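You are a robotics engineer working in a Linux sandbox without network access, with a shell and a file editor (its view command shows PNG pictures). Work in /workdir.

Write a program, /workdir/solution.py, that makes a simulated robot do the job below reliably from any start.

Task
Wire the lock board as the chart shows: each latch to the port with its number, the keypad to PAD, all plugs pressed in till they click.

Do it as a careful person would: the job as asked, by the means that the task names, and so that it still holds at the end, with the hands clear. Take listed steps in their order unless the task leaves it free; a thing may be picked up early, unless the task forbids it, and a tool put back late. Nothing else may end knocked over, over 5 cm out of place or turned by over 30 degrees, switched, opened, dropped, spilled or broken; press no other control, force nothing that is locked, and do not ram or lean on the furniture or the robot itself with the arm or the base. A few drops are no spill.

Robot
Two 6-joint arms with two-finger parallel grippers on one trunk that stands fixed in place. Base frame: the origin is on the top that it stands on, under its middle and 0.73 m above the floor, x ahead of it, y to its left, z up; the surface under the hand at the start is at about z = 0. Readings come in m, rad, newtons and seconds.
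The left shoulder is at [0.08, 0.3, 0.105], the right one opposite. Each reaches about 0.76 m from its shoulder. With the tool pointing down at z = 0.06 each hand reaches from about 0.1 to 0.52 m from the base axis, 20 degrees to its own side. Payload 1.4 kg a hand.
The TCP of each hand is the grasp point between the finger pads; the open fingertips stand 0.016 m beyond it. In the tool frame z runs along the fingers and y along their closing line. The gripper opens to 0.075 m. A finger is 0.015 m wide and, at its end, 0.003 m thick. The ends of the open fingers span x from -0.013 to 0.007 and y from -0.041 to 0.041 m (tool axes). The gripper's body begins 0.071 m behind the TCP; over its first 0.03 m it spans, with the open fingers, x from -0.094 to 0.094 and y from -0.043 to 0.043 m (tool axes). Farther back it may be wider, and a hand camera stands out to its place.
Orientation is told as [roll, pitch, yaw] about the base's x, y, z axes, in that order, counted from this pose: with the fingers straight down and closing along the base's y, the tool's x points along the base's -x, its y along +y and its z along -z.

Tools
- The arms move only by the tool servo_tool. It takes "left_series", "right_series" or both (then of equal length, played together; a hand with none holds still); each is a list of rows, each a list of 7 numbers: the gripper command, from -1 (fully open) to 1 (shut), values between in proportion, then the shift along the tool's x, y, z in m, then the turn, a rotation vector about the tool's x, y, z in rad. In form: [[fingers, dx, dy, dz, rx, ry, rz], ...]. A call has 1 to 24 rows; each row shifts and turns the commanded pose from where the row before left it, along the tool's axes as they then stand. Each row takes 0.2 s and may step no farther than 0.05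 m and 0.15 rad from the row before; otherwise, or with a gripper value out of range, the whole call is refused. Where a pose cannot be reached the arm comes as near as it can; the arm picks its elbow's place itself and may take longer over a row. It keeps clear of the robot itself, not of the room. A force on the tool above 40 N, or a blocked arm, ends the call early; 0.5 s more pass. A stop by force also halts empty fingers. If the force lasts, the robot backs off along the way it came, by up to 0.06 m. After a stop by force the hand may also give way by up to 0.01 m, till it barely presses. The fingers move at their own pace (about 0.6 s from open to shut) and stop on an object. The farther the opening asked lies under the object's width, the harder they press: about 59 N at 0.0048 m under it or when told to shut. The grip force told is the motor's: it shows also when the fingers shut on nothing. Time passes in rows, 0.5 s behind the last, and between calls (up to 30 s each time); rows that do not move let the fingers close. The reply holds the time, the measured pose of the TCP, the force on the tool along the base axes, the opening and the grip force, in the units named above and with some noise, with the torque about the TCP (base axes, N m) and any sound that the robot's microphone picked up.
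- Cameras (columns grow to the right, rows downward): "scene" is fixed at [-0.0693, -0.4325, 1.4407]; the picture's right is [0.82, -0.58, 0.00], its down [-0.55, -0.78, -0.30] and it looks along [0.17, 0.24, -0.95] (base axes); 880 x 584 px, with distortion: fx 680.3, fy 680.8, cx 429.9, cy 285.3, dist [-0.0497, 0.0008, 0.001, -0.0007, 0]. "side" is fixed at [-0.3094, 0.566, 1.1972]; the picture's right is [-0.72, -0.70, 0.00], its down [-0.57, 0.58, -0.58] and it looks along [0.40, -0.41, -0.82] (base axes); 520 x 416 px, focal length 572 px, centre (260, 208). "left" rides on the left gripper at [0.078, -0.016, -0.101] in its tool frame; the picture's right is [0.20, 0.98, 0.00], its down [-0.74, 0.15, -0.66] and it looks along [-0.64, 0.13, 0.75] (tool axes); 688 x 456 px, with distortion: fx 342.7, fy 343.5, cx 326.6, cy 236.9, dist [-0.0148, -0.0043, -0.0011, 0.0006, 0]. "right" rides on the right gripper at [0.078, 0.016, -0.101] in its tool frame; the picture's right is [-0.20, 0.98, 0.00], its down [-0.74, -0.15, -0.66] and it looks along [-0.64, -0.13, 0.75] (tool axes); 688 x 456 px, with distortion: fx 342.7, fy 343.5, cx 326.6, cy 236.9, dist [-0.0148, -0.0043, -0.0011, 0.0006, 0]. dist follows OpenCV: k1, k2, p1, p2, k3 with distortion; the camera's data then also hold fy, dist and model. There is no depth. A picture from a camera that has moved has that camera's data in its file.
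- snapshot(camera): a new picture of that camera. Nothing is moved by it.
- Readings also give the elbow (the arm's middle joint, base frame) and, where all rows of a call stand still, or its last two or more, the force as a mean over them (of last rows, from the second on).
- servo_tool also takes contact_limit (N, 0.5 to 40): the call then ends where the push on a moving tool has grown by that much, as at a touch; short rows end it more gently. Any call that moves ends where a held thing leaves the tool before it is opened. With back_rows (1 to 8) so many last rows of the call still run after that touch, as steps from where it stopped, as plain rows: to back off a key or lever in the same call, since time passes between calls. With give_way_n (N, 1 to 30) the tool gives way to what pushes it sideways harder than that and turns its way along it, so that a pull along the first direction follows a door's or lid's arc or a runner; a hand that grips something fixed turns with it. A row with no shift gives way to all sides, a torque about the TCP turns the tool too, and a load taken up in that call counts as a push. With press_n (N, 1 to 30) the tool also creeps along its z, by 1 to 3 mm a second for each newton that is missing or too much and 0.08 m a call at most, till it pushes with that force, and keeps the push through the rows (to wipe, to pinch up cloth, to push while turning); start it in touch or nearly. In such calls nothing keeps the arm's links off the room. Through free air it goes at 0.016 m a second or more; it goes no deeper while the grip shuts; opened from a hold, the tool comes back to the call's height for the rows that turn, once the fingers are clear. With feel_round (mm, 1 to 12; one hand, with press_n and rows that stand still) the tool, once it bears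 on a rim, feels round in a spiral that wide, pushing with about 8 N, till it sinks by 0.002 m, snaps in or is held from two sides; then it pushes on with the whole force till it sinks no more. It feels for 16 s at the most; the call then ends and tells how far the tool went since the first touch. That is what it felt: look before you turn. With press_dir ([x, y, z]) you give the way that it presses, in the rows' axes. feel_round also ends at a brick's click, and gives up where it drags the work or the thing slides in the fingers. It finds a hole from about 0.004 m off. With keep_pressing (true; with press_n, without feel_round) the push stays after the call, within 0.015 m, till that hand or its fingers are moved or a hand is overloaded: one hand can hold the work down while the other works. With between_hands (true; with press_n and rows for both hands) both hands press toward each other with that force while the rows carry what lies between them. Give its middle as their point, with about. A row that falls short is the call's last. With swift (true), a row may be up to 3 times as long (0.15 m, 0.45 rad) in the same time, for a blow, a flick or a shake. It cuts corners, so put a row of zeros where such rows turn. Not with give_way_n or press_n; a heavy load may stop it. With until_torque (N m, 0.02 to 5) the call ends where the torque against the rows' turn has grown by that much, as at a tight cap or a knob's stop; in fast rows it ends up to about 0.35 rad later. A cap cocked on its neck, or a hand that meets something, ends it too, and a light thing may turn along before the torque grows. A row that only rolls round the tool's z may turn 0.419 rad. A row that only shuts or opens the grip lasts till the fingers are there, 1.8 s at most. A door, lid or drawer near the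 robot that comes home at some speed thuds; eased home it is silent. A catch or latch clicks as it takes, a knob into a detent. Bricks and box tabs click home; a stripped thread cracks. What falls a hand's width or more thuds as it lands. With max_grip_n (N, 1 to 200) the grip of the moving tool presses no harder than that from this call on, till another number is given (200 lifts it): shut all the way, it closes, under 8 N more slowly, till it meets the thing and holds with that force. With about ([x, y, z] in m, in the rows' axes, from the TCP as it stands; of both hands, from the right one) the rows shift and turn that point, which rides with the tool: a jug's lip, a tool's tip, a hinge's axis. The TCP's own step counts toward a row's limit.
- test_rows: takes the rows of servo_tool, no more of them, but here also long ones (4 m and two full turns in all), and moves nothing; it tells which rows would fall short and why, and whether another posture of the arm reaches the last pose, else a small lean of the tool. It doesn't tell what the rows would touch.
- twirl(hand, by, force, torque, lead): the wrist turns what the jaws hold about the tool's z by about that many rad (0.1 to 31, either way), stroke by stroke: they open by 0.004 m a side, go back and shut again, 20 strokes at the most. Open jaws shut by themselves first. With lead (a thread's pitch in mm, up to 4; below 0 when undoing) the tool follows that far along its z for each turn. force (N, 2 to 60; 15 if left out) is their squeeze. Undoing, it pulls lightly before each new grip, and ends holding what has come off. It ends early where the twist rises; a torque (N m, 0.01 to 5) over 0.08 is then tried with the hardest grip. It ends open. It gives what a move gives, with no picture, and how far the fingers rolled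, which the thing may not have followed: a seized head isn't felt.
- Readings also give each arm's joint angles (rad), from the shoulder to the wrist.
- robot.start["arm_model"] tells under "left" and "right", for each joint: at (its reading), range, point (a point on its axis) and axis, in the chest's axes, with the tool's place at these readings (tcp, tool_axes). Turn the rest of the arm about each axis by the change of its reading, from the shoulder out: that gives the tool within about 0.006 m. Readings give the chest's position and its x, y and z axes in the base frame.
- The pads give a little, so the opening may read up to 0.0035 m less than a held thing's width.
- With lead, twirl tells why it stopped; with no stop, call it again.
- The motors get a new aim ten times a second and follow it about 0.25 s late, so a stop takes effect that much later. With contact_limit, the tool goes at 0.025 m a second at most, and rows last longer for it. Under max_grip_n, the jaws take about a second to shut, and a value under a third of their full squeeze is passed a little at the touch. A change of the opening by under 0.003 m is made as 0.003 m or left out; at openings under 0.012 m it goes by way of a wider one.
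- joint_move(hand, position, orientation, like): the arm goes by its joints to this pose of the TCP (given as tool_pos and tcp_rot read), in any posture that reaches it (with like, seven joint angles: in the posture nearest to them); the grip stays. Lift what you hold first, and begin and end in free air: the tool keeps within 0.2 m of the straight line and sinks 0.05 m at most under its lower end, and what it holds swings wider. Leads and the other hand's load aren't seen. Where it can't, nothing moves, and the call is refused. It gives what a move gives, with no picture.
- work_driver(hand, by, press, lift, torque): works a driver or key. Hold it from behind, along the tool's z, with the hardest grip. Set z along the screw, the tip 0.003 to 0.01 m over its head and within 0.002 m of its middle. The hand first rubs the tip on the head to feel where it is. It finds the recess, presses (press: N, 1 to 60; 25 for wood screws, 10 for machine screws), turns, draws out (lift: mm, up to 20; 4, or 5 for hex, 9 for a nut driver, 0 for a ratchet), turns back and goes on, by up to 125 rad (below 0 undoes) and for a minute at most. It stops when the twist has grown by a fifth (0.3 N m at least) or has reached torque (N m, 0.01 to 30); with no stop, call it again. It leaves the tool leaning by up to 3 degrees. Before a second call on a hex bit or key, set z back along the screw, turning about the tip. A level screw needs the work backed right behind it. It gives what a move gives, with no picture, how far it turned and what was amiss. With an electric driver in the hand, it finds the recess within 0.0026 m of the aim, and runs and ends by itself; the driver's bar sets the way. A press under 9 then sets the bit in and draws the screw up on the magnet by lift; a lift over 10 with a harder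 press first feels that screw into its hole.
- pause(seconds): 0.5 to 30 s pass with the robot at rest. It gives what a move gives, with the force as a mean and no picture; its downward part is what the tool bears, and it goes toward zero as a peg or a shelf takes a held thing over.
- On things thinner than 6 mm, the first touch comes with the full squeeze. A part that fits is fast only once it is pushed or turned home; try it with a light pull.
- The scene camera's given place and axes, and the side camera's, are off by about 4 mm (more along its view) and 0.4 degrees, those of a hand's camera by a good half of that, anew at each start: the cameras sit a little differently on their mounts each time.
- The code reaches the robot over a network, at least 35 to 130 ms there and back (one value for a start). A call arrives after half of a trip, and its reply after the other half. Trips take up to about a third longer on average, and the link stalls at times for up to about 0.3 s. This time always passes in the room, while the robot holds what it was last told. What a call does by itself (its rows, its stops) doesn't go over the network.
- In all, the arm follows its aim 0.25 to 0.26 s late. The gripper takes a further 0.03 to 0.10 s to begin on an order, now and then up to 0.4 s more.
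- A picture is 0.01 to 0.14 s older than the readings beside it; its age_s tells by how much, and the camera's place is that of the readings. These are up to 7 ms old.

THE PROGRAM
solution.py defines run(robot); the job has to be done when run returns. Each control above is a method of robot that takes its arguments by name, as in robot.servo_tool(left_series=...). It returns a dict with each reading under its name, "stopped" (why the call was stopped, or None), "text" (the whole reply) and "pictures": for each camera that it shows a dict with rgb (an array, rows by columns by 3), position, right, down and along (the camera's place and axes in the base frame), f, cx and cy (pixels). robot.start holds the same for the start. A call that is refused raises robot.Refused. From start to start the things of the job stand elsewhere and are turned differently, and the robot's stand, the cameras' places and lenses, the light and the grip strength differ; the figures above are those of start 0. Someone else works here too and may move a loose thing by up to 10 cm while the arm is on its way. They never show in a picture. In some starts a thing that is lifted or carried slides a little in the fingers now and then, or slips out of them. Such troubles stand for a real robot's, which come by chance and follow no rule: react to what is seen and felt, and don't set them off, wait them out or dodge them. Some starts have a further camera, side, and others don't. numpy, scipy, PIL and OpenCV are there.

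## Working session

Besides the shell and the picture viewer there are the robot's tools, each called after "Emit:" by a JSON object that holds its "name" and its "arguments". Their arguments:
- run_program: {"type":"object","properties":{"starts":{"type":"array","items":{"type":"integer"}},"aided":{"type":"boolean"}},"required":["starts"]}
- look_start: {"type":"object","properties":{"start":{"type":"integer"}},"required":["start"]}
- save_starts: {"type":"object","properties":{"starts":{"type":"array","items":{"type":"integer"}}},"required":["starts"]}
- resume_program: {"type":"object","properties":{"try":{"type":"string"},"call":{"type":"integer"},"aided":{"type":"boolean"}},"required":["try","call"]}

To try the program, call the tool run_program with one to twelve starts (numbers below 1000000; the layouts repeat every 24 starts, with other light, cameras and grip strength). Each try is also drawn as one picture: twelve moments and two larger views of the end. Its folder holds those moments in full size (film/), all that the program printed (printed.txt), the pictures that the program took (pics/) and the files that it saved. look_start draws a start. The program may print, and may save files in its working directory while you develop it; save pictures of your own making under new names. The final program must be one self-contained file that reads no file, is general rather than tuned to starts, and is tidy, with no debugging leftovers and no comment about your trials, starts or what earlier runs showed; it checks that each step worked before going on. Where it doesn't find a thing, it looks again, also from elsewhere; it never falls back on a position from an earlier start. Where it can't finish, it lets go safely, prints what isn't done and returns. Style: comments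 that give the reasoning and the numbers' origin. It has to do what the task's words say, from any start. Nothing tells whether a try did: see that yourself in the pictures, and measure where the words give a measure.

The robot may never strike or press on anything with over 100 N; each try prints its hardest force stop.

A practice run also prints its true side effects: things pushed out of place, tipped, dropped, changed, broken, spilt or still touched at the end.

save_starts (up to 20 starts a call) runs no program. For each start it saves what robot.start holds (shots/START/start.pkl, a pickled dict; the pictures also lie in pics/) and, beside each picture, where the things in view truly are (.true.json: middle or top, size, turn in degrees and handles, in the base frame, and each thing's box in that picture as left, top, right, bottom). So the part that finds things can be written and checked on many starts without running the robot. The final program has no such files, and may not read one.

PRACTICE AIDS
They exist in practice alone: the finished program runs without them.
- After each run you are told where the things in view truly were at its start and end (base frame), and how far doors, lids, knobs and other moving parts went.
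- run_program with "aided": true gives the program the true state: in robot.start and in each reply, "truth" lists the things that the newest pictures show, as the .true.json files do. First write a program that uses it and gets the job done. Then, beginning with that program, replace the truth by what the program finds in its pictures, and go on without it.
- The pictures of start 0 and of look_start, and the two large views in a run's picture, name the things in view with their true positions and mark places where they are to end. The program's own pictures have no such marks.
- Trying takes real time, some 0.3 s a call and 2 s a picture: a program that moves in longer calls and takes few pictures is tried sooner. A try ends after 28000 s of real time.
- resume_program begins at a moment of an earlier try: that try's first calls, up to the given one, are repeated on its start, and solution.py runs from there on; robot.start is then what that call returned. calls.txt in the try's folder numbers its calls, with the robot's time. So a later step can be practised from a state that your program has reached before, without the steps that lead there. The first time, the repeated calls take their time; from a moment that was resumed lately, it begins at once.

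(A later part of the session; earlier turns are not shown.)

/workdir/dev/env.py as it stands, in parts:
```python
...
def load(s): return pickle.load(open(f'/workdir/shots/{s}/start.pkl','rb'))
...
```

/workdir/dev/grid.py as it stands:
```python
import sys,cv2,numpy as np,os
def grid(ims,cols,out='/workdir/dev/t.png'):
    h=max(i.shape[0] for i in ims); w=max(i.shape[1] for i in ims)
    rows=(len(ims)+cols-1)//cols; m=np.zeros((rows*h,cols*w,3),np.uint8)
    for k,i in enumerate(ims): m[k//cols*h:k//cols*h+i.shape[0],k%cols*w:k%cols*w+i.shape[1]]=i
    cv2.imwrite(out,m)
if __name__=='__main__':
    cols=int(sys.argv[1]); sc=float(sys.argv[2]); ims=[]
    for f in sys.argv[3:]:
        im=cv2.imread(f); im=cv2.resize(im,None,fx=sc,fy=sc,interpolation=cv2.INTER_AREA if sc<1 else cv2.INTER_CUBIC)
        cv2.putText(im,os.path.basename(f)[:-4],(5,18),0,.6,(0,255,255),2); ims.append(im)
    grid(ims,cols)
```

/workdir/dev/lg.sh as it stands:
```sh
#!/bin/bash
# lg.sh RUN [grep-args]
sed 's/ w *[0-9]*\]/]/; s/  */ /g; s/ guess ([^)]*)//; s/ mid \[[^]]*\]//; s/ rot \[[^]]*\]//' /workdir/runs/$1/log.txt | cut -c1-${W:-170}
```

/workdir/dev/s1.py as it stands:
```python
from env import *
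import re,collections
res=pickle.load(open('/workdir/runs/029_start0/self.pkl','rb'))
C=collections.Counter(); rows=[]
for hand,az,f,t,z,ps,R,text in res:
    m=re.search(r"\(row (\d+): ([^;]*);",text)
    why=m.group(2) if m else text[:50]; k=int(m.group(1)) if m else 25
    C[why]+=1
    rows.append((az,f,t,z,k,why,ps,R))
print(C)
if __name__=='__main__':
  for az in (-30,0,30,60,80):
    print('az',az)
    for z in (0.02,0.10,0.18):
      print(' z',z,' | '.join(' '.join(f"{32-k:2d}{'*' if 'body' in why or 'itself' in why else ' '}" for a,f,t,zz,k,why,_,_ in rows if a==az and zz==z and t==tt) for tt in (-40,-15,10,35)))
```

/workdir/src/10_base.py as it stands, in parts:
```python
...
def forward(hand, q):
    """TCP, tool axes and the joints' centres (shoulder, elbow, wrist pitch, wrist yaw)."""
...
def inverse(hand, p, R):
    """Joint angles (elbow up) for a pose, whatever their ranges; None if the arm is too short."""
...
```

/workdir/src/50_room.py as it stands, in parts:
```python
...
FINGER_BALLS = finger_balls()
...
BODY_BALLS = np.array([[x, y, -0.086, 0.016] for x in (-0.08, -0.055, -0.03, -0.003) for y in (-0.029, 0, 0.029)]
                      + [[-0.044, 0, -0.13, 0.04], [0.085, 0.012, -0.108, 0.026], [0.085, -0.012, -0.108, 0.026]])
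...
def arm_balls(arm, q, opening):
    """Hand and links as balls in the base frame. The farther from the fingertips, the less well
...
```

```bash
cd /workdir/dev; cat > s2.py <<'E'
from s1 import *
class A: 
    hand='right'
    def true_pose(s,q): return forward('right',q)[:2]
arm=A()
good,bad=[],[]
for az,f,t,z,k,why,ps,R in rows:
    if 'body' in why:
        bad.append((inverse('right',ps[k-1],R),(az,f,t,z,32-k)))
    for j in range(max(0,k-4),min(k-1,24)):
        q=inverse('right',ps[j],R)
        if q is not None: good.append((q,(az,f,t,z,31-j)))
bad=[b for b in bad if b[0] is not None]
bad.append((np.array([0.44,-0.78,0,2.42,1.05,1.7,-0.37]),'run'))
good.append((np.array([0.45,-0.76,0,2.42,1.05,1.7,-0.47]),'run'))
pickle.dump((good,bad),open('self2.pkl','wb'))
nf=2*len(FINGER_BALLS)
def feats(q):
    b=arm_balls(arm,q,0.075); sh,el,pi,ya=forward('right',q)[2]
    hand=b[:nf+len(BODY_BALLS)]
    out=[]
    for part in (hand[:nf],hand[nf:-3],hand[-3:-2],hand[-2:]):
        col=np.array([[0.06,-0.3,z] for z in np.arange(0,0.061,0.02)])
        out+= [(cdist(part[:,:3],o).min(1)-part[:,3]).min() for o in (col,np.linspace(sh,el,12),np.array([[0,0,z] for z in np.arange(0,0.4,0.02)]))]
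    return np.array(out)*1000
np.set_printoptions(precision=0)
print('fingers: col upper pole | body | motor | camera')
for q,tag in bad[::4]+bad[-1:]: print(tag,feats(q))
Fg=np.array([feats(q) for q,_ in good]); print('good min',Fg.min(0)); print(np.percentile(Fg,2,axis=0))
E
python3 s2.py
```

```text
Counter({"the arm would meet the robot's body": 219, 'joint 4 at its end (1 is at the shoulder)': 174, 'joint 6 at its end (1 is at the shoulder)': 10, 'every row is in reach': 8, 'joint 4, 6 at its end (1 is at the shoulder)': 7, "the arm can't take that pose from this posture": 2})
fingers: col upper pole | body | motor | camera
(-30, -90, -15, 0.02, 12) [ 55.  41. 333.  81.  50. 339. 106.  64. 352. 127. 108. 299.]
(-30, -90, 35, 0.02, 13) [ 71.  65. 364.  95.  74. 392. 127. 102. 427. 120.  72. 356.]
(-30, -60, -15, 0.02, 12) [ 58.  46. 352.  74.  43. 344. 109.  68. 355.  80.  62. 259.]
(-30, -60, 35, 0.02, 11) [ 70.  75. 361. 107.  85. 404. 147. 121. 442. 103.  40. 342.]
(-30, -30, -15, 0.1, 8) [ 71.  42. 334. 112.  58. 319. 149.  96. 324.  99.  22. 220.]
(-30, 0, -40, 0.1, 21) [189. 156. 404. 169. 129. 389. 183. 138. 380.  69.  28. 320.]
(-30, 0, 10, 0.1, 8) [ 86.  66. 330. 136.  82. 339. 168. 113. 368. 129.  12. 274.]
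(-30, 30, -15, 0.1, 11) [ 97.  65. 321. 126.  76. 331. 164. 113. 343.  97.  29. 313.]
(-30, 60, -40, 0.1, 12) [ 86.  43. 329. 110.  60. 344. 149.  93. 355. 103.  71. 386.]
(-30, 60, 10, 0.1, 10) [ 69.  42. 310. 131.  74. 326. 167. 113. 328. 145.  58. 348.]
(-30, 90, 10, 0.02, 12) [ 56.  45. 307.  81.  52. 301. 110.  74. 313. 117.  89. 394.]
(0, -90, -15, 0.02, 12) [ 55.  41. 302.  81.  50. 297. 106.  64. 309. 127. 108. 220.]
(0, -90, 35, 0.02, 10) [ 45.  44. 312.  71.  49. 354. 106.  81. 392.  98.  46. 294.]
(0, -60, -15, 0.02, 12) [ 58.  46. 328.  74.  43. 309. 109.  68. 310.  80.  62. 207.]
(0, -30, -40, 0.02, 16) [ 95.  88. 309.  82.  61. 290. 100.  60. 279.  35.  45. 215.]
(0, -30, 10, 0.02, 8) [ 61.  58. 301.  76.  46. 309. 114.  77. 338.  53.  -5. 239.]
(0, 0, -15, 0.02, 19) [173. 156. 330. 154. 129. 334. 173. 138. 348.  58.  28. 287.]
(0, 30, -40, 0.02, 17) [105.  96. 309.  91.  71. 324. 108.  69. 326.  41.  48. 340.]
(0, 30, 10, 0.02, 14) [117. 106. 295. 130. 103. 311. 167. 134. 322.  81.  33. 317.]
(0, 60, -15, 0.02, 12) [ 58.  46. 275.  74.  43. 278. 109.  68. 297.  80.  62. 373.]
(0, 60, 35, 0.02, 10) [ 60.  68. 246.  99.  76. 246. 139. 113. 248.  96.  33. 301.]
(0, 90, 10, 0.1, 10) [ 65.  35. 252. 122.  66. 223. 152.  98. 235. 161.  94. 361.]
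(30, -90, -15, 0.1, 11) [ 74.  42. 267. 127.  76. 249. 160. 103. 250. 158. 122. 147.]
(30, -90, 35, 0.1, 10) [ 65.  33. 280. 117.  58. 320. 144.  94. 352. 165.  59. 249.]
(30, -60, -15, 0.1, 10) [ 71.  37. 243. 118.  65. 237. 157. 103. 249. 122.  76. 160.]
(30, -30, -40, 0.1, 9) [ 77.  36. 214.  90.  36. 220. 127.  72. 221.  61.  31. 210.]
(30, -30, 10, 0.1, 8) [ 67.  43. 238. 130.  73. 252. 165. 110. 277. 130.  17. 223.]
(30, 0, -15, 0.1, 13) [135. 105. 224. 144.  98. 239. 176. 126. 244.  91.  16. 255.]
(30, 30, -40, 0.1, 17) [132.  96. 234. 132.  89. 247. 163. 116. 268.  67.  29. 317.]
(30, 30, 10, 0.1, 8) [ 67.  43. 202. 130.  73. 201. 165. 110. 211. 130.  17. 289.]
(30, 60, -15, 0.1, 10) [ 71.  37. 224. 118.  65. 206. 157. 103. 234. 122.  76. 351.]
(30, 90, -15, 0.02, 12) [ 55.  41. 246.  81.  50. 213. 106.  64. 233. 127. 108. 367.]
(30, 90, 35, 0.02, 14) [ 80.  73. 205. 104.  83. 154. 135. 110. 135. 128.  80. 266.]
(60, -90, -15, 0.1, 11) [ 74.  42. 188. 127.  76. 182. 160. 103. 194. 158. 122. 108.]
(60, -90, 35, 0.1, 10) [ 65.  33. 210. 117.  58. 251. 144.  94. 290. 165.  59. 194.]
(60, -60, 10, 0.02, 10) [ 58.  46. 189.  77.  47. 203. 117.  81. 228.  78.  40. 173.]
(60, -30, -15, 0.02, 11) [ 71.  60. 168.  70.  39. 184. 104.  62. 186.  29.  13. 217.]
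(60, 0, -40, 0.02, 24) [199. 184. 135. 167. 146. 151. 161. 127. 157.  73.  70. 194.]
(60, 0, 10, 0.02, 13) [128. 123. 142. 132. 106. 151. 163. 130. 156.  71.  17. 218.]
(60, 30, -15, 0.02, 17) [127. 111. 138. 124.  98. 130. 154. 118. 156.  59.  33. 261.]
(60, 60, -40, 0.02, 15) [ 74.  68. 199.  85.  64. 187. 110.  72. 218.  99.  95. 317.]
(60, 60, 10, 0.02, 14) [ 94.  79. 152. 113.  86. 105. 151. 117. 107. 103.  67. 252.]
(60, 90, -15, 0.1, 11) [ 74.  42. 169. 127.  76. 151. 160. 103. 179. 158. 122. 297.]
(60, 90, 35, 0.1, 11) [ 74.  41. 134. 122.  65. 104. 149.  99. 102. 169.  68. 203.]
(80, -90, -15, 0.1, 28) [232. 192.  96. 259. 206.  70. 283. 207.  72. 281. 236. -26.]
(80, -90, 35, 0.1, 10) [ 65.  33. 175. 117.  58. 204. 144.  94. 240. 165.  59. 168.]
(80, -60, -15, 0.02, 31) [246. 227.  85. 257. 229.  68. 281. 232.  74. 231. 206. -11.]
(80, -60, 35, 0.02, 13) [ 90.  91. 133. 125. 103. 154. 164. 137. 181. 118.  56. 145.]
(80, -30, 10, 0.02, 10) [ 79.  72. 131.  93.  65. 139. 131.  96. 144.  59.   4. 212.]
(80, 0, -15, 0.02, 19) [173. 156.  72. 154. 129.  70. 173. 138.  92.  58.  28. 195.]
(80, 30, -40, 0.02, 16) [ 95.  88. 148.  82.  61. 136. 100.  60. 168.  35.  45. 266.]
(80, 30, 10, 0.02, 30) [275. 240.  38. 284. 230.  53. 319. 236.  58. 219. 147. 108.]
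(80, 60, -15, 0.02, 31) [246. 227.  44. 257. 229.  34. 281. 232.  59. 231. 206. 171.]
(80, 60, 35, 0.02, 31) [269. 213.  14. 296. 210.  27. 331. 220.  33. 278. 149.  79.]
(80, 90, 10, 0.1, 10) [ 65.  35. 130. 122.  66. 135. 152.  98. 142. 161.  94. 214.]
run [127.  88. 259. 135.  89. 264. 171. 123. 259.  85.  31. 310.]
good min [ 41.  41.  23.  53.  34.  28.  77.  34.  31.  24.  -1. -29.]
[ 62.  44.  83.  78.  49.  70. 110.  71.  77.  37.  12.  93.]
```

```bash
cd /workdir/dev; cat > s3.py <<'E'
from env import *
good,bad=pickle.load(open('self2.pkl','rb'))
class A: 
    hand='right'
    def true_pose(s,q): return forward('right',q)[:2]
arm=A()
nf=2*len(FINGER_BALLS)
def feats(q):
    b=arm_balls(arm,q,0.075)[:nf+len(BODY_BALLS)]; sh,el,pi,ya=forward('right',q)[2]
    d=lambda o:(cdist(b[:,:3],np.array(o)).min(1)-b[:,3]).min()
    return np.array([d([[0.06,-0.3,0.02]]),d([[0.06,-0.3,0.07]]),d([sh]),d(np.linspace(sh,el,5)[1:]),d([[0,0,z] for z in np.arange(0.06,0.4,0.04)]),d([[0,0,0.02]]),d([[0.0,y,0.0] for y in np.arange(-0.3,0.01,0.05)])])*1000
Fg=np.array([feats(q) for q,_ in good]); Fb=np.array([feats(q) for q,_ in bad])
np.set_printoptions(precision=0)
r=np.array([55,55,45,30,30,60,0.])
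def cost(r): return 12*((Fb-r).min(1)>0).sum()+((Fg-r).min(1)<0).sum()+np.maximum(-(Fg-r).min(1),0).sum()/10
rng=np.random.default_rng(0)
for it in range(30000):
    n=r+rng.normal(size=7)*rng.choice([2,10,30])*(rng.random(7)<0.3)
    if cost(n)<=cost(r): r=n
print(r,((Fb-r).min(1)>0).sum(),len(Fb),((Fg-r).min(1)<0).sum(),len(Fg))
for (q,t),f in zip(bad,Fb):
    if (f-r).min()>0: print(t,f)
print(np.bincount((Fb-r).argmin(1)))
for (q,t),f in zip(bad,Fb):
    if t[0] in (60,80) and (f-r).argmin()>=4: print(t,f,forward('right',q)[0]*1000)
E
python3 s3.py
```

```text
[-1262.    46.    46.    29.    19.    67.    69.] 22 220 216 825
(-30, -90, 10, 0.02, 13) [ 80.  65.  54. 101. 327. 347. 133.]
(-30, -90, 35, 0.02, 13) [ 80.  71.  65.  72. 357. 364. 126.]
(-30, -60, 10, 0.02, 11) [ 72.  66.  51.  55. 290. 312. 124.]
(-30, -60, 35, 0.02, 11) [ 70.  82.  62.  40. 343. 361. 123.]
(-30, 30, -40, 0.02, 21) [ 75.  73.  70. 131. 374. 375. 117.]
(-30, 60, -40, 0.02, 14) [ 76.  64.  54.  89. 346. 352. 115.]
(-30, 60, 35, 0.02, 10) [ 60.  73.  54.  32. 310. 311. 118.]
(0, 60, 35, 0.02, 10) [ 60.  73.  54.  32. 246. 247. 120.]
(30, 60, 10, 0.02, 11) [ 72.  66.  51.  55. 175. 187. 108.]
(30, 60, 35, 0.02, 11) [ 70.  82.  62.  40. 157. 161.  98.]
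(30, 90, 10, 0.02, 13) [ 80.  65.  54. 101. 174. 187. 105.]
(30, 90, 35, 0.02, 14) [ 89.  80.  73.  80. 135. 153.  86.]
(60, -90, -15, 0.02, 15) [ 98.  84.  68. 109.  81. 108.  77.]
(60, -90, 10, 0.02, 14) [ 89.  75.  63. 108. 124. 165. 104.]
(60, -90, 35, 0.02, 13) [ 80.  71.  65.  72. 181. 199.  96.]
(60, 0, -40, 0.02, 24) [ 77.  75.  70. 132. 136. 143.  80.]
(60, 60, -40, 0.02, 15) [ 85.  74.  64.  96. 187. 200.  97.]
(60, 60, -15, 0.02, 15) [100.  87.  72. 111. 139. 169.  94.]
(60, 60, 10, 0.02, 14) [101.  94.  70.  75. 105. 123.  73.]
(60, 90, -15, 0.02, 15) [ 98.  84.  68. 109. 134. 165.  98.]
(60, 90, 10, 0.02, 15) [ 98.  84.  72. 115.  98. 117.  76.]
(80, -90, 10, 0.02, 16) [107.  94.  81. 122.  89. 133.  76.]
[  0   7 139  34   9   8  23]
(60, -90, -40, 0.02, 22) [162. 154. 135. 152.  35.  40.  34.] [ 170. -109.   20.]
(60, -90, -15, 0.02, 15) [ 98.  84.  68. 109.  81. 108.  77.] [ 135. -170.   20.]
(60, -60, -40, 0.02, 15) [ 85.  74.  64.  96. 125. 127.  16.] [ 135. -170.   20.]
(60, -30, -40, 0.02, 19) [ 59.  58.  57. 120. 132. 139.  25.] [ 155. -135.   20.]
(60, 0, -40, 0.02, 24) [ 77.  75.  70. 132. 136. 143.  80.] [180. -92.  20.]
(60, 60, -15, 0.02, 15) [100.  87.  72. 111. 139. 169.  94.] [ 135. -170.   20.]
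(60, 60, 10, 0.02, 14) [101.  94.  70.  75. 105. 123.  73.] [ 130. -179.   20.]
(60, 60, 35, 0.02, 14) [100. 109.  87.  63.  63.  86.  43.] [ 130. -179.   20.]
(60, 90, 10, 0.02, 15) [ 98.  84.  72. 115.  98. 117.  76.] [ 135. -170.   20.]
(60, 90, 35, 0.02, 21) [153. 147. 135. 138.  45.  69.  47.] [ 165. -118.   20.]
(80, -90, -40, 0.02, 31) [249. 244. 224. 216.  -4.   6.  22.] [114.   5.  20.]
(80, -90, -40, 0.1, 31) [274. 256. 229. 203.  -4.  78.  98.] [114.   5. 100.]
(80, -90, -15, 0.02, 31) [249. 244. 225. 224. -20.  50.  70.] [114.   5.  20.]
(80, -90, -15, 0.1, 28) [248. 229. 199. 192. -26. 129. 132.] [109. -24. 100.]
(80, -90, 10, 0.02, 16) [107.  94.  81. 122.  89. 133.  76.] [  88. -142.   20.]
(80, -90, 35, 0.02, 15) [ 98.  90.  81.  89. 128. 137.  69.] [  86. -152.   20.]
(80, -60, -40, 0.02, 31) [226. 225. 211. 215.   3.  11.  16.] [114.   5.  20.]
(80, -60, -40, 0.1, 31) [246. 231. 206. 210.   3.  80.  95.] [114.   5. 100.]
(80, -60, -40, 0.18, 31) [285. 259. 226. 209.   3. 158. 175.] [114.   5. 180.]
(80, -60, -15, 0.02, 31) [240. 229. 208. 207. -11.  52.  70.] [114.   5.  20.]
(80, -60, 10, 0.02, 13) [ 91.  84.  63.  68. 128. 137.  63.] [  83. -172.   20.]
(80, -60, 35, 0.02, 13) [ 90. 100.  79.  56. 133. 139.  59.] [  83. -172.   20.]
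(80, -30, -40, 0.02, 31) [165. 164. 152. 187.  39.  56.  19.] [114.   5.  20.]
(80, 0, -40, 0.02, 26) [ 96.  95.  87. 144.  50.  69.  55.] [105. -44.  20.]
(80, 0, 10, 0.02, 13) [105.  64.  26.  28.  81. 103.  45.] [  83. -172.   20.]
(80, 30, -40, 0.02, 16) [ 40.  38.  45. 101. 136. 149.  48.] [  88. -142.   20.]
(80, 30, -15, 0.02, 28) [168. 154. 132. 142.  38.  61.  70.] [109. -24.  20.]
(80, 30, 10, 0.02, 30) [234. 216. 189. 147.  38.  53.  64.] [112.  -5.  20.]
(80, 60, -40, 0.02, 18) [112. 104.  92. 119. 121. 134.  57.] [  91. -123.   20.]
(80, 60, -15, 0.02, 31) [240. 229. 208. 207.  37.  67.  77.] [114.   5.  20.]
(80, 60, 10, 0.02, 31) [264. 248. 223. 188.  23.  45.  60.] [114.   5.  20.]
(80, 60, 10, 0.1, 30) [270. 262. 234. 170.  19. 106. 121.] [112.  -5. 100.]
(80, 60, 35, 0.02, 31) [269. 273. 248. 150.  22.  19.  33.] [114.   5.  20.]
(80, 90, -15, 0.02, 16) [107.  94.  78. 116.  90. 112.  69.] [  88. -142.   20.]
(80, 90, 10, 0.02, 31) [249. 244. 226. 226.  -2.  51.  69.] [114.   5.  20.]
(80, 90, 35, 0.02, 31) [249. 246. 230. 202. -24.   3.  23.] [114.   5.  20.]
(80, 90, 35, 0.1, 31) [270. 255. 230. 192. -24.  83. 103.] [114.   5. 100.]
```

View /workdir/start0/pics/000_scene.png

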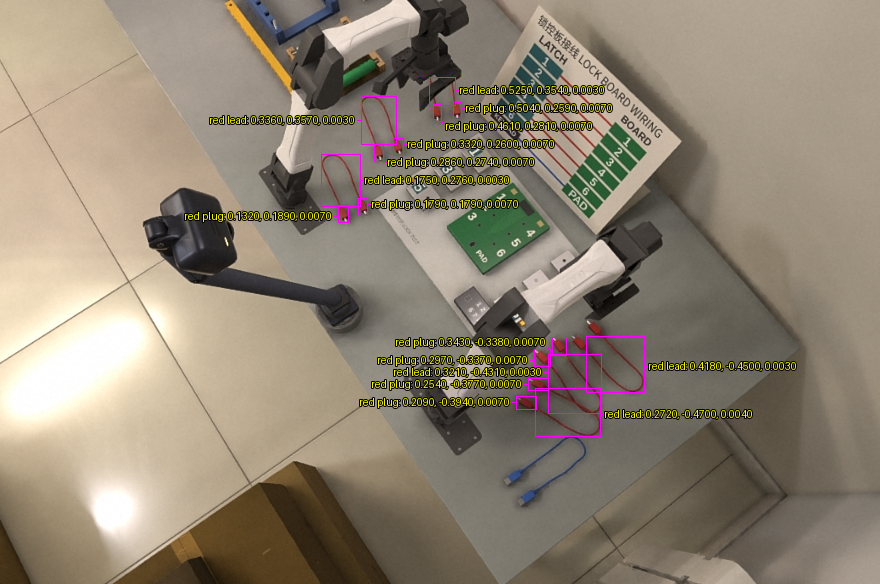

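```bash
cd /workdir/dev; cat > s3.py <<'E'
from env import *
good,bad=pickle.load(open('self2.pkl','rb'))
class A: 
    hand='right'
    def true_pose(s,q): return forward('right',q)[:2]
arm=A()
nf=2*len(FINGER_BALLS)
def feats(q):
    b=arm_balls(arm,q,0.075)[:nf+len(BODY_BALLS)]
    d=lambda o:(cdist(b[:,:3],np.array(o)).min(1)-b[:,3]).min()
    return np.array([d([[0.06,-0.3,0.105]]),d([[0.06,-0.3,0.05]]),d([[0.06,-0.3+y,0.0] for y in (-0.07,0,0.07)]),d([[0,0,z] for z in np.arange(0.06,0.4,0.04)]),d([[0,0,0.01]])])*1000
Fg=np.array([feats(q) for q,_ in good]); Fb=np.array([feats(q) for q,_ in bad])
np.set_printoptions(precision=0)
for r in ([65,55,55,30,60],[70,60,60,30,65],[72,65,60,30,70],[75,65,65,30,70],[80,70,70,30,70]):
    r=np.array(r)
    print(r,((Fb-r).min(1)>0).sum(),len(Fb),((Fg-r).min(1)<0).sum(),len(Fg))
r=np.array([72,65,60,30,70])
for (q,t),f in zip(bad,Fb):
    if (f-r).min()>0: print(t,f)
print(bad[-1][1],Fb[-1],Fg[-1])
E
python3 s3.py; cd ..; W=200 dev/lg.sh 027_start1 | sed -n 1,32p
```

```text
[65 55 55 30 60] 17 220 238 825
[70 60 60 30 65] 11 220 326 825
[72 65 60 30 70] 8 220 367 825
[75 65 65 30 70] 8 220 411 825
[80 70 70 30 70] 7 220 484 825
(-30, 0, 10, 0.1, 8) [ 83.  90.  97. 274. 340.]
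(0, 0, 10, 0.1, 8) [ 83.  90. 117. 264. 302.]
(30, 0, 10, 0.1, 8) [ 83.  90.  97. 224. 261.]
(60, 0, 10, 0.1, 8) [ 83.  90.  88. 160. 209.]
(60, 90, 35, 0.02, 21) [153. 148.  96.  45.  72.]
(80, 0, 10, 0.1, 8) [ 83.  90.  90. 117. 190.]
(80, 60, -40, 0.02, 18) [111. 105.  66. 121. 135.]
(80, 60, -15, 0.02, 31) [227. 232. 190.  37.  72.]
run [ 46.  94. 141. 259. 295.] [ 57. 102. 147. 258. 293.]
[ 0 0.0] plate score 0.39
[ 3 5.9] plate score 0.42
[ 3 5.9] plate [414.1 247.3 18. ] 0.0 chart (np.float64(-135.0), np.float64(315.0)) spots 28 mounts [array([ 76.9, -15.5, -99.9]), array([ 77.2, 15.6, -102.5])]
[ 3 5.9] === CONNECT blue keypad None
[ 5 10.2] v1 right [-107.5 -178.7 178.5] f-115 t-32 r-1 marks 28 d[ 3.5 1. -1.6] 
[ 7 15.8] v2 right [-205.7 -400.1 133.3] f120 t15 r-1 marks 0 d[0. 0. 0.] 
[ 7 15.8] plugs (0.1s) b[-289.8 -441.8 7.5] hd177 tl90 y0.0 q0.93; b[-287.3 -394.1 5.9] hd177 tl90 y0.0 q0.91
[ 7 15.8] best of 2: 10.6 b[-287.3 -394.1 5.9] hd177 tl90 y0.0 q0.91 right [-281.8 -394.3 15.3] f177 t15 r-1
[ 9 21.1] v3 right [-268.6 -393.9 67.2] f177 t15 r-1 marks 0 d[0. 0. 0.] 
[ 9 21.1] track b[-286.8 -392.5 7.2] hd177 tl90 y0.0 q0.91 
[ 9 21.1] grasp 6.9 [-281.3 -392.5 16.6] f177 t15 r-2 (x2.9 y0.0 z10.5 a75) 0.032
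[ 11 22.5] v4 right [-278.3 -391. 35.1] f177 t15 r-2 marks 0 d[0. 0. 0.] 
[ 11 22.5] track b[-286.9 -391.4 6.8] hd177 tl90 y0.0 q0.94 
[ 11 22.5] grasp 6.9 [-281.4 -391.3 16.2] f177 t15 r-2 (x2.9 y0.0 z10.5 a75) 0.032
[ 13 24.7] !! servo_tool heard None stopped stopped in row 1 (right hand): the force on the tool passed its limit at 40 N (the readings are from after the stop); the commanded pose is now the measured
[ 14 25.5] RECOVER <run_path>.Setback: the right arm was stopped: stopped in row 1 (right hand): the force on the tool passed its limit at 40 N (the readings are from after the stop); the commanded po
[ 16 28.2] === CONNECT blue keypad None
[ 16 28.2] best of 2: 12.2 b[-289.8 -441.8 7.5] hd177 tl90 y0.0 q0.93 right [-284.4 -442.2 17. ] f177 t15 r1
[ 18 31.5] v5 right [-271.7 -444.1 68.5] f177 t15 r0 marks 0 d[0. 0. 0.] 
[ 18 31.5] plugs (0.1s) b[-296.3 -428.5 6.6] hd-168 tl90 y0.0 q0.93; b[-291.4 -399.5 5. ] hd166 tl90 y0.0 q0.88
[ 18 31.5] track b[-296.3 -428.5 6.6] hd-168 tl90 y0.0 q0.93 
[ 18 31.5] grasp 9.2 [-290.9 -427.1 15.9] f-168 t15 r-2 (x2.9 y0.0 z10.5 a75) 0.032
[ 20 33.1] v6 right [-279.6 -424.6 68.6] f-168 t16 r-2 marks 0 d[0. 0. 0.] 
[ 20 33.1] track b[-294.6 -428.3 6.4] hd-167 tl90 y0.0 q0.94 
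[ 20 33.1] grasp 8.5 [-289.3 -426.8 15.8] f-167 t15 r-2 (x2.9 y0.0 z10.5 a75) 0.032
[ 22 34.5] v7 right [-286.7 -426.5 33.3] f-167 t15 r-2 marks 0 d[0. 0. 0.] 
[ 22 34.5] track b[-295.5 -425.9 6.7] hd-168 tl90 y0.0 q0.85 
[ 22 34.5] grasp 8.6 [-290.2 -424.6 16.1] f-168 t15 r-1 (x2.9 y0.0 z10.5 a75) 0.032
[ 27 38.8] v8 right [-276.9 -422.2 68.1] f-168 t15 r-1 marks 0 d[0. 0. 0.] 
[ 27 38.8] held (x-1.2 y0.0 z8.7 a76) q0.84 open 14.0/54.2 tip [-302.3 -427.7 59.7] 
[ 27 38.8] cp
[ 27 38.8] TURN (x-1.2 y0.0 z8.7 a76) -> 25 at [-112. -132. 18.] way [ 0. -1. 0.] tilts [-24. -20.]
```

```bash
cd /workdir; for r in 027_start1 027_start10 026_start*; do r=$(basename $r); [ -d runs/$r ] || continue; echo == $r; W=400 dev/lg.sh $r | awk '/TURN/{p=1; printf "\n%s\n   ", $0; next} /INSERT|RECOVER/{if(p) printf " => %s", $4; p=0} p&&/held/{match($0,/\(x[^)]*\)/); h=substr($0,RSTART,RLENGTH); gsub(/ y[-0-9.]*/,"",h); match($0,/tip \[[^]]*\]/); t=substr($0,RSTART,RLENGTH); n=split(t,a,/[][ ]+/); printf "%s@%s ", h, a[n-1]} p&&/bear/{match($0,/bear \[[^]]*\]/); split(substr($0,RSTART+6,RLENGTH-7),f," "); printf "F%.0f ", sqrt(f[1]^2+f[2]^2)}' | cut -c1-330; done; ls runs | tail -8
```

```text
== 027_start1

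[ 27 38.8] TURN (x-1.2 y0.0 z8.7 a76) -> 25 at [-112. -132. 18.] way [ 0. -1. 0.] tilts [-24. -20.]
   (x-1.4 z9.1 a74)@38.1 F4 (x-3.8 z10.8 a62)@5. F5 (x-5.6 z10.8 a49)@4.7 F6 (x-6.6 z9.4 a30)@4.5  => INSERT
[ 98 147.6] TURN (x-1.7 y0.3 z9.5 a-56) -> 5 at [-112. -132. 18.] way [ 0. -1. 0.] tilts [ 3.9 -10. ]
   (x-1.1 z8.8 a-56)@41.5 F4 (x1.8 z6.6 a-38)@12.8 F4 (x2.3 z8.8 a-19)@8.7 F4 (x4.4 z7.8 a5)@10.2  => INSERT
[ 133 200.7] TURN (x4.3 y0.1 z8.8 a95) -> 25 at [ -0.5 -202. 18. ] way [0. 1. 0.] tilts [-43.4 -20. ]
   (x4.5 z8.6 a96)@40. F4 (x3.2 z11.7 a76)@7.6 F4 (x0.5 z14.4 a52)@8.1 F3 (x-1.6 z16.3 a28)@8.7 (x-2.7 z16.3 a26)@9.1  => INSERT
[ 177 261.4] TURN (x0.9 y0.1 z9.2 a82) -> 25 at [ -80.5 -202. 18. ] way [0. 1. 0.] tilts [-30.3 -20. ]
   (x0.8 z9.5 a81)@42.6 F4 (x-0.7 z10.1 a73)@11.1 F5 (x-2.4 z10.8 a53)@8.1 F5 (x-8.9 z14.3 a33)@8.4 F5 (x-10.3 z13.6 a23)@9.3  => INSERT
[ 212 314.1] TURN (x1.7 y0.1 z10.9 a83) -> 25 at [ -80.5 -202. 18. ] way [0. 1. 0.] tilts [-31.3 -20. ]
   (x1.6 z11.2 a84)@37.3 F4 (x-0.9 z12.8 a63)@7.2 F4 (x-3.4 z14.2 a47)@8.3 F4 (x-4.8 z12.8 a24)@10.3  => INSERT
[ 248 366.1] TURN (x2.0 y-0.0 z7.3 a66) -> 25 at [-25. -70. 18.] way [0. 1. 0.] tilts [-20. -20.]
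   (x0.1 z9.8 a75)@42.4 F4 (x-1.2 z10.8 a68)@5.6 F5 (x-3.5 z12.1 a52)@5.5 F6 (x-7.7 z13.4 a38)@7.3 (x-7.9 z13.7 a37)@7. F6 (x-18.3 z16.3 a12)@7.5 @  => RECOVER
[ 282 417.6] TURN (x-2.5 y0.1 z10.3 a-46) -> -5 at [ 25. -70. 18.] way [0. 1. 0.] tilts [0. 0.]
   (x-3.6 z9.4 a-55)@43.1 F4 (x0.4 z6.8 a-35)@6.5 F4 (x2.5 z6.4 a-16)@8.2 F4 (x3.9 z5.9 a-0)@9.2  => INSERT
[ 334 502.8] TURN (x2.2 y-0.3 z13.6 a96) -> 25 at [ -0.5 -202. 18. ] way [0. 1. 0.] tilts [-44.2 -20. ]
   (x2.5 z13.0 a97)@37.8 F4 (x-0.1 z14.3 a76)@4.6 F4 (x-2.7 z16.5 a64)@6.2 F4 (x-8.7 z16.8 a24)@7.2  => INSERT
[ 371 551.7] TURN (x-3.4 y0.0 z12.2 a-65) -> 5 at [ 25. -70. 18.] way [0. 1. 0.] tilts [ 13. -10.]
   (x-3.4 z12.0 a-65)@36.9 F4 (x-3.5 z12.1 a-65)@17.8 F6 (x-3.2 z12.6 a-61)@16.7 F8 (x-0.6 z16.5 a-37)@6.4 F7 (x7.1 z13.8 a4)@8.5  => INSERT
[ 468 698.4] TURN (x-0.3 y-0.2 z5.3 a-37) -> 15 at [ -84. -132. 18.] way [ 0. -1. 0.] tilts [-14.9 -20. ]
   (x-0.6 z5.6 a-38)@36.3 F4 (x-1.3 z5.2 a-40)@9.8 F7 (x-1.0 z5.8 a-33)@7.6 F8 (x0.3 z6.4 a-12)@4.4 F8 (x2.0 z5.8 a9)@5.8  => INSERT
[ 558 831.2] TURN (x2.8 y0.1 z10.8 a85) -> 25 at [ -0.5 -202. 18. ] way [0. 1. 0.] tilts [-32.7 -20. ]
   (x2.7 z10.9 a87)@36.9 F4 (x0.6 z12.6 a75)@5.2 F5 (x-2.1 z15.1 a59)@5.3 @ @  => RECOVER
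[ 583 870.4] TURN (x5.2 y0.2 z8.0 a93) -> 25 at [ -80.5 -202. 18. ] way [0. 1. 0.] tilts [-40.9 -20. ]
   (x5.3 z7.8 a93)@35.5 F4 (x3.1 z11.7 a75)@6.6 F4 (x0.5 z13.8 a57)@7.6 F4 (x-6.5 z17.8 a40)@8.1 F4 (x-9.0 z16.3 a24)@10.1  => INSERT
[ 672 1012.0] TURN (x5.5 y0.1 z9.6 a78) -> 25 at [ 25. -70. 18.] way [0. 1. 0.] tilts [-25.8 -20. ]
   (x5.5 z9.8 a80)@39.2 F4 (x2.7 z13.1 a56)@5.2 F3 (x0.1 z14.9 a39)@8.2 F4 (x-2.4 z16.1 a32)@8.1 F4 (x-5.8 z17.1 a22)@8.1  => INSERT
[ 988 1520.4] TURN (x6.7 y0.1 z17.3 a44) -> 15 at [ -80.5 -202. 18. ] way [0. 1. 0.] tilts [-10. -10.]
   (x6.5 z17.5 a46)@38.9 F4 (x2.0 z20.5 a32)@5.7 F5 (x-9.3 z23.0 a2)@6.3  => INSERT
[1078 1673.0] TURN (x4.4 y0.2 z20.7 a77 n) -> 5 at [-25. -70. 18.] way [0. 1. 0.] tilts [-25.3 0. ]
   (x4.1 z21.1 a77 n)@38.2 (x3.9 z21.3 a77 n)@37.9 F4 (x1.6 z22.4 a58 n)@7.7 (x1.7 z22.3 a57 n)@7.7 F4 (x-2.6 z24.2 a38 n)@7.3 (x-2.5 z23.9 a37 n)@7.3 F4 (x-7.3 z24.9 a21 n)@8.4 (x-7.4 z25.1 a21 n)@8.2 F4 (x-11.1 z23.8 a6 n)@9.4 (x-11.2 z23.7 a7 n)@9.5  => port
== 027_start10

[ 26 49.8] TURN (x2.9 y0.1 z10.7 a63) -> 25 at [-112. -132. 18.] way [ 0. -1. 0.] tilts [-20. -20.]
   (x4.3 z9.3 a70)@38.2 F4 (x3.6 z10.2 a57)@9.3 F5 (x0.3 z11.6 a36)@7.9 F4 (x-1.1 z11.2 a23)@8.  => INSERT
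[ 80 147.9] TURN (x4.5 y0.4 z9.4 a86) -> 25 at [-112. -132. 18.] way [ 0. -1. 0.] tilts [-33.9 -20. ]
   (x5.4 z8.5 a72)@33.6 F4 (x2.1 z11.5 a56)@10.1 F4 (x0.9 z10.6 a28)@6.4  => INSERT
[ 117 203.2] TURN (x3.7 y0.4 z10.9 a68) -> 25 at [ 88. -180. 18.] way [-1. 0. 0.] tilts [-20. -20.]
   (x3.8 z11.1 a65)@38.8 F4 (x1.2 z14.5 a47)@2.1 F4 (x-3.0 z15.9 a29)@7.5  => INSERT
[ 216 350.6] TURN (x2.4 y0.6 z15.7 a83) -> 25 at [ 88. -180. 18.] way [-1. 0. 0.] tilts [-30.6 -20. ]
   (x2.3 z15.6 a84)@39.7 F4 (x-2.2 z19.3 a61)@2.9 F4 (x-6.9 z19.0 a26)@7.  => INSERT
[ 247 395.5] TURN (x1.7 y0.4 z10.3 a62) -> 15 at [ -35.5 -202. 18. ] way [0. 1. 0.] tilts [-10. -10.]
   (x0.1 z11.8 a60)@36.3 F4 (x-2.3 z13.0 a46)@7.3 F5 (x-7.3 z13.2 a20)@9.4  => INSERT
[ 281 442.4] TURN (x3.6 y0.4 z10.2 a72) -> 25 at [ -84. -132. 18.] way [ 0. -1. 0.] tilts [-20.4 -20. ]
   (x3.3 z10.6 a70)@38. F4 (x1.9 z11.8 a59)@12. F5 (x-0.7 z13.7 a48)@10.5 F6 (x-5.7 z15.5 a27)@10.4  => INSERT
[ 481 698.1] TURN (x4.4 y0.0 z9.5 a77) -> 25 at [ -4. 132. 18.] way [0. 1. 0.] tilts [-25.1 -20. ]
   (x4.5 z9.4 a72)@37.3 F4 (x2.7 z12.4 a62)@4.8 F5 (x-0.2 z14.8 a44)@4.6 F5 (x-7.3 z17.8 a22)@4.7  => INSERT
025_start20
025_start7
026_start20
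026_start7
027_start1
027_start10
028_start10
029_start0bash: [: runs/026_start20: binary operator expected
```

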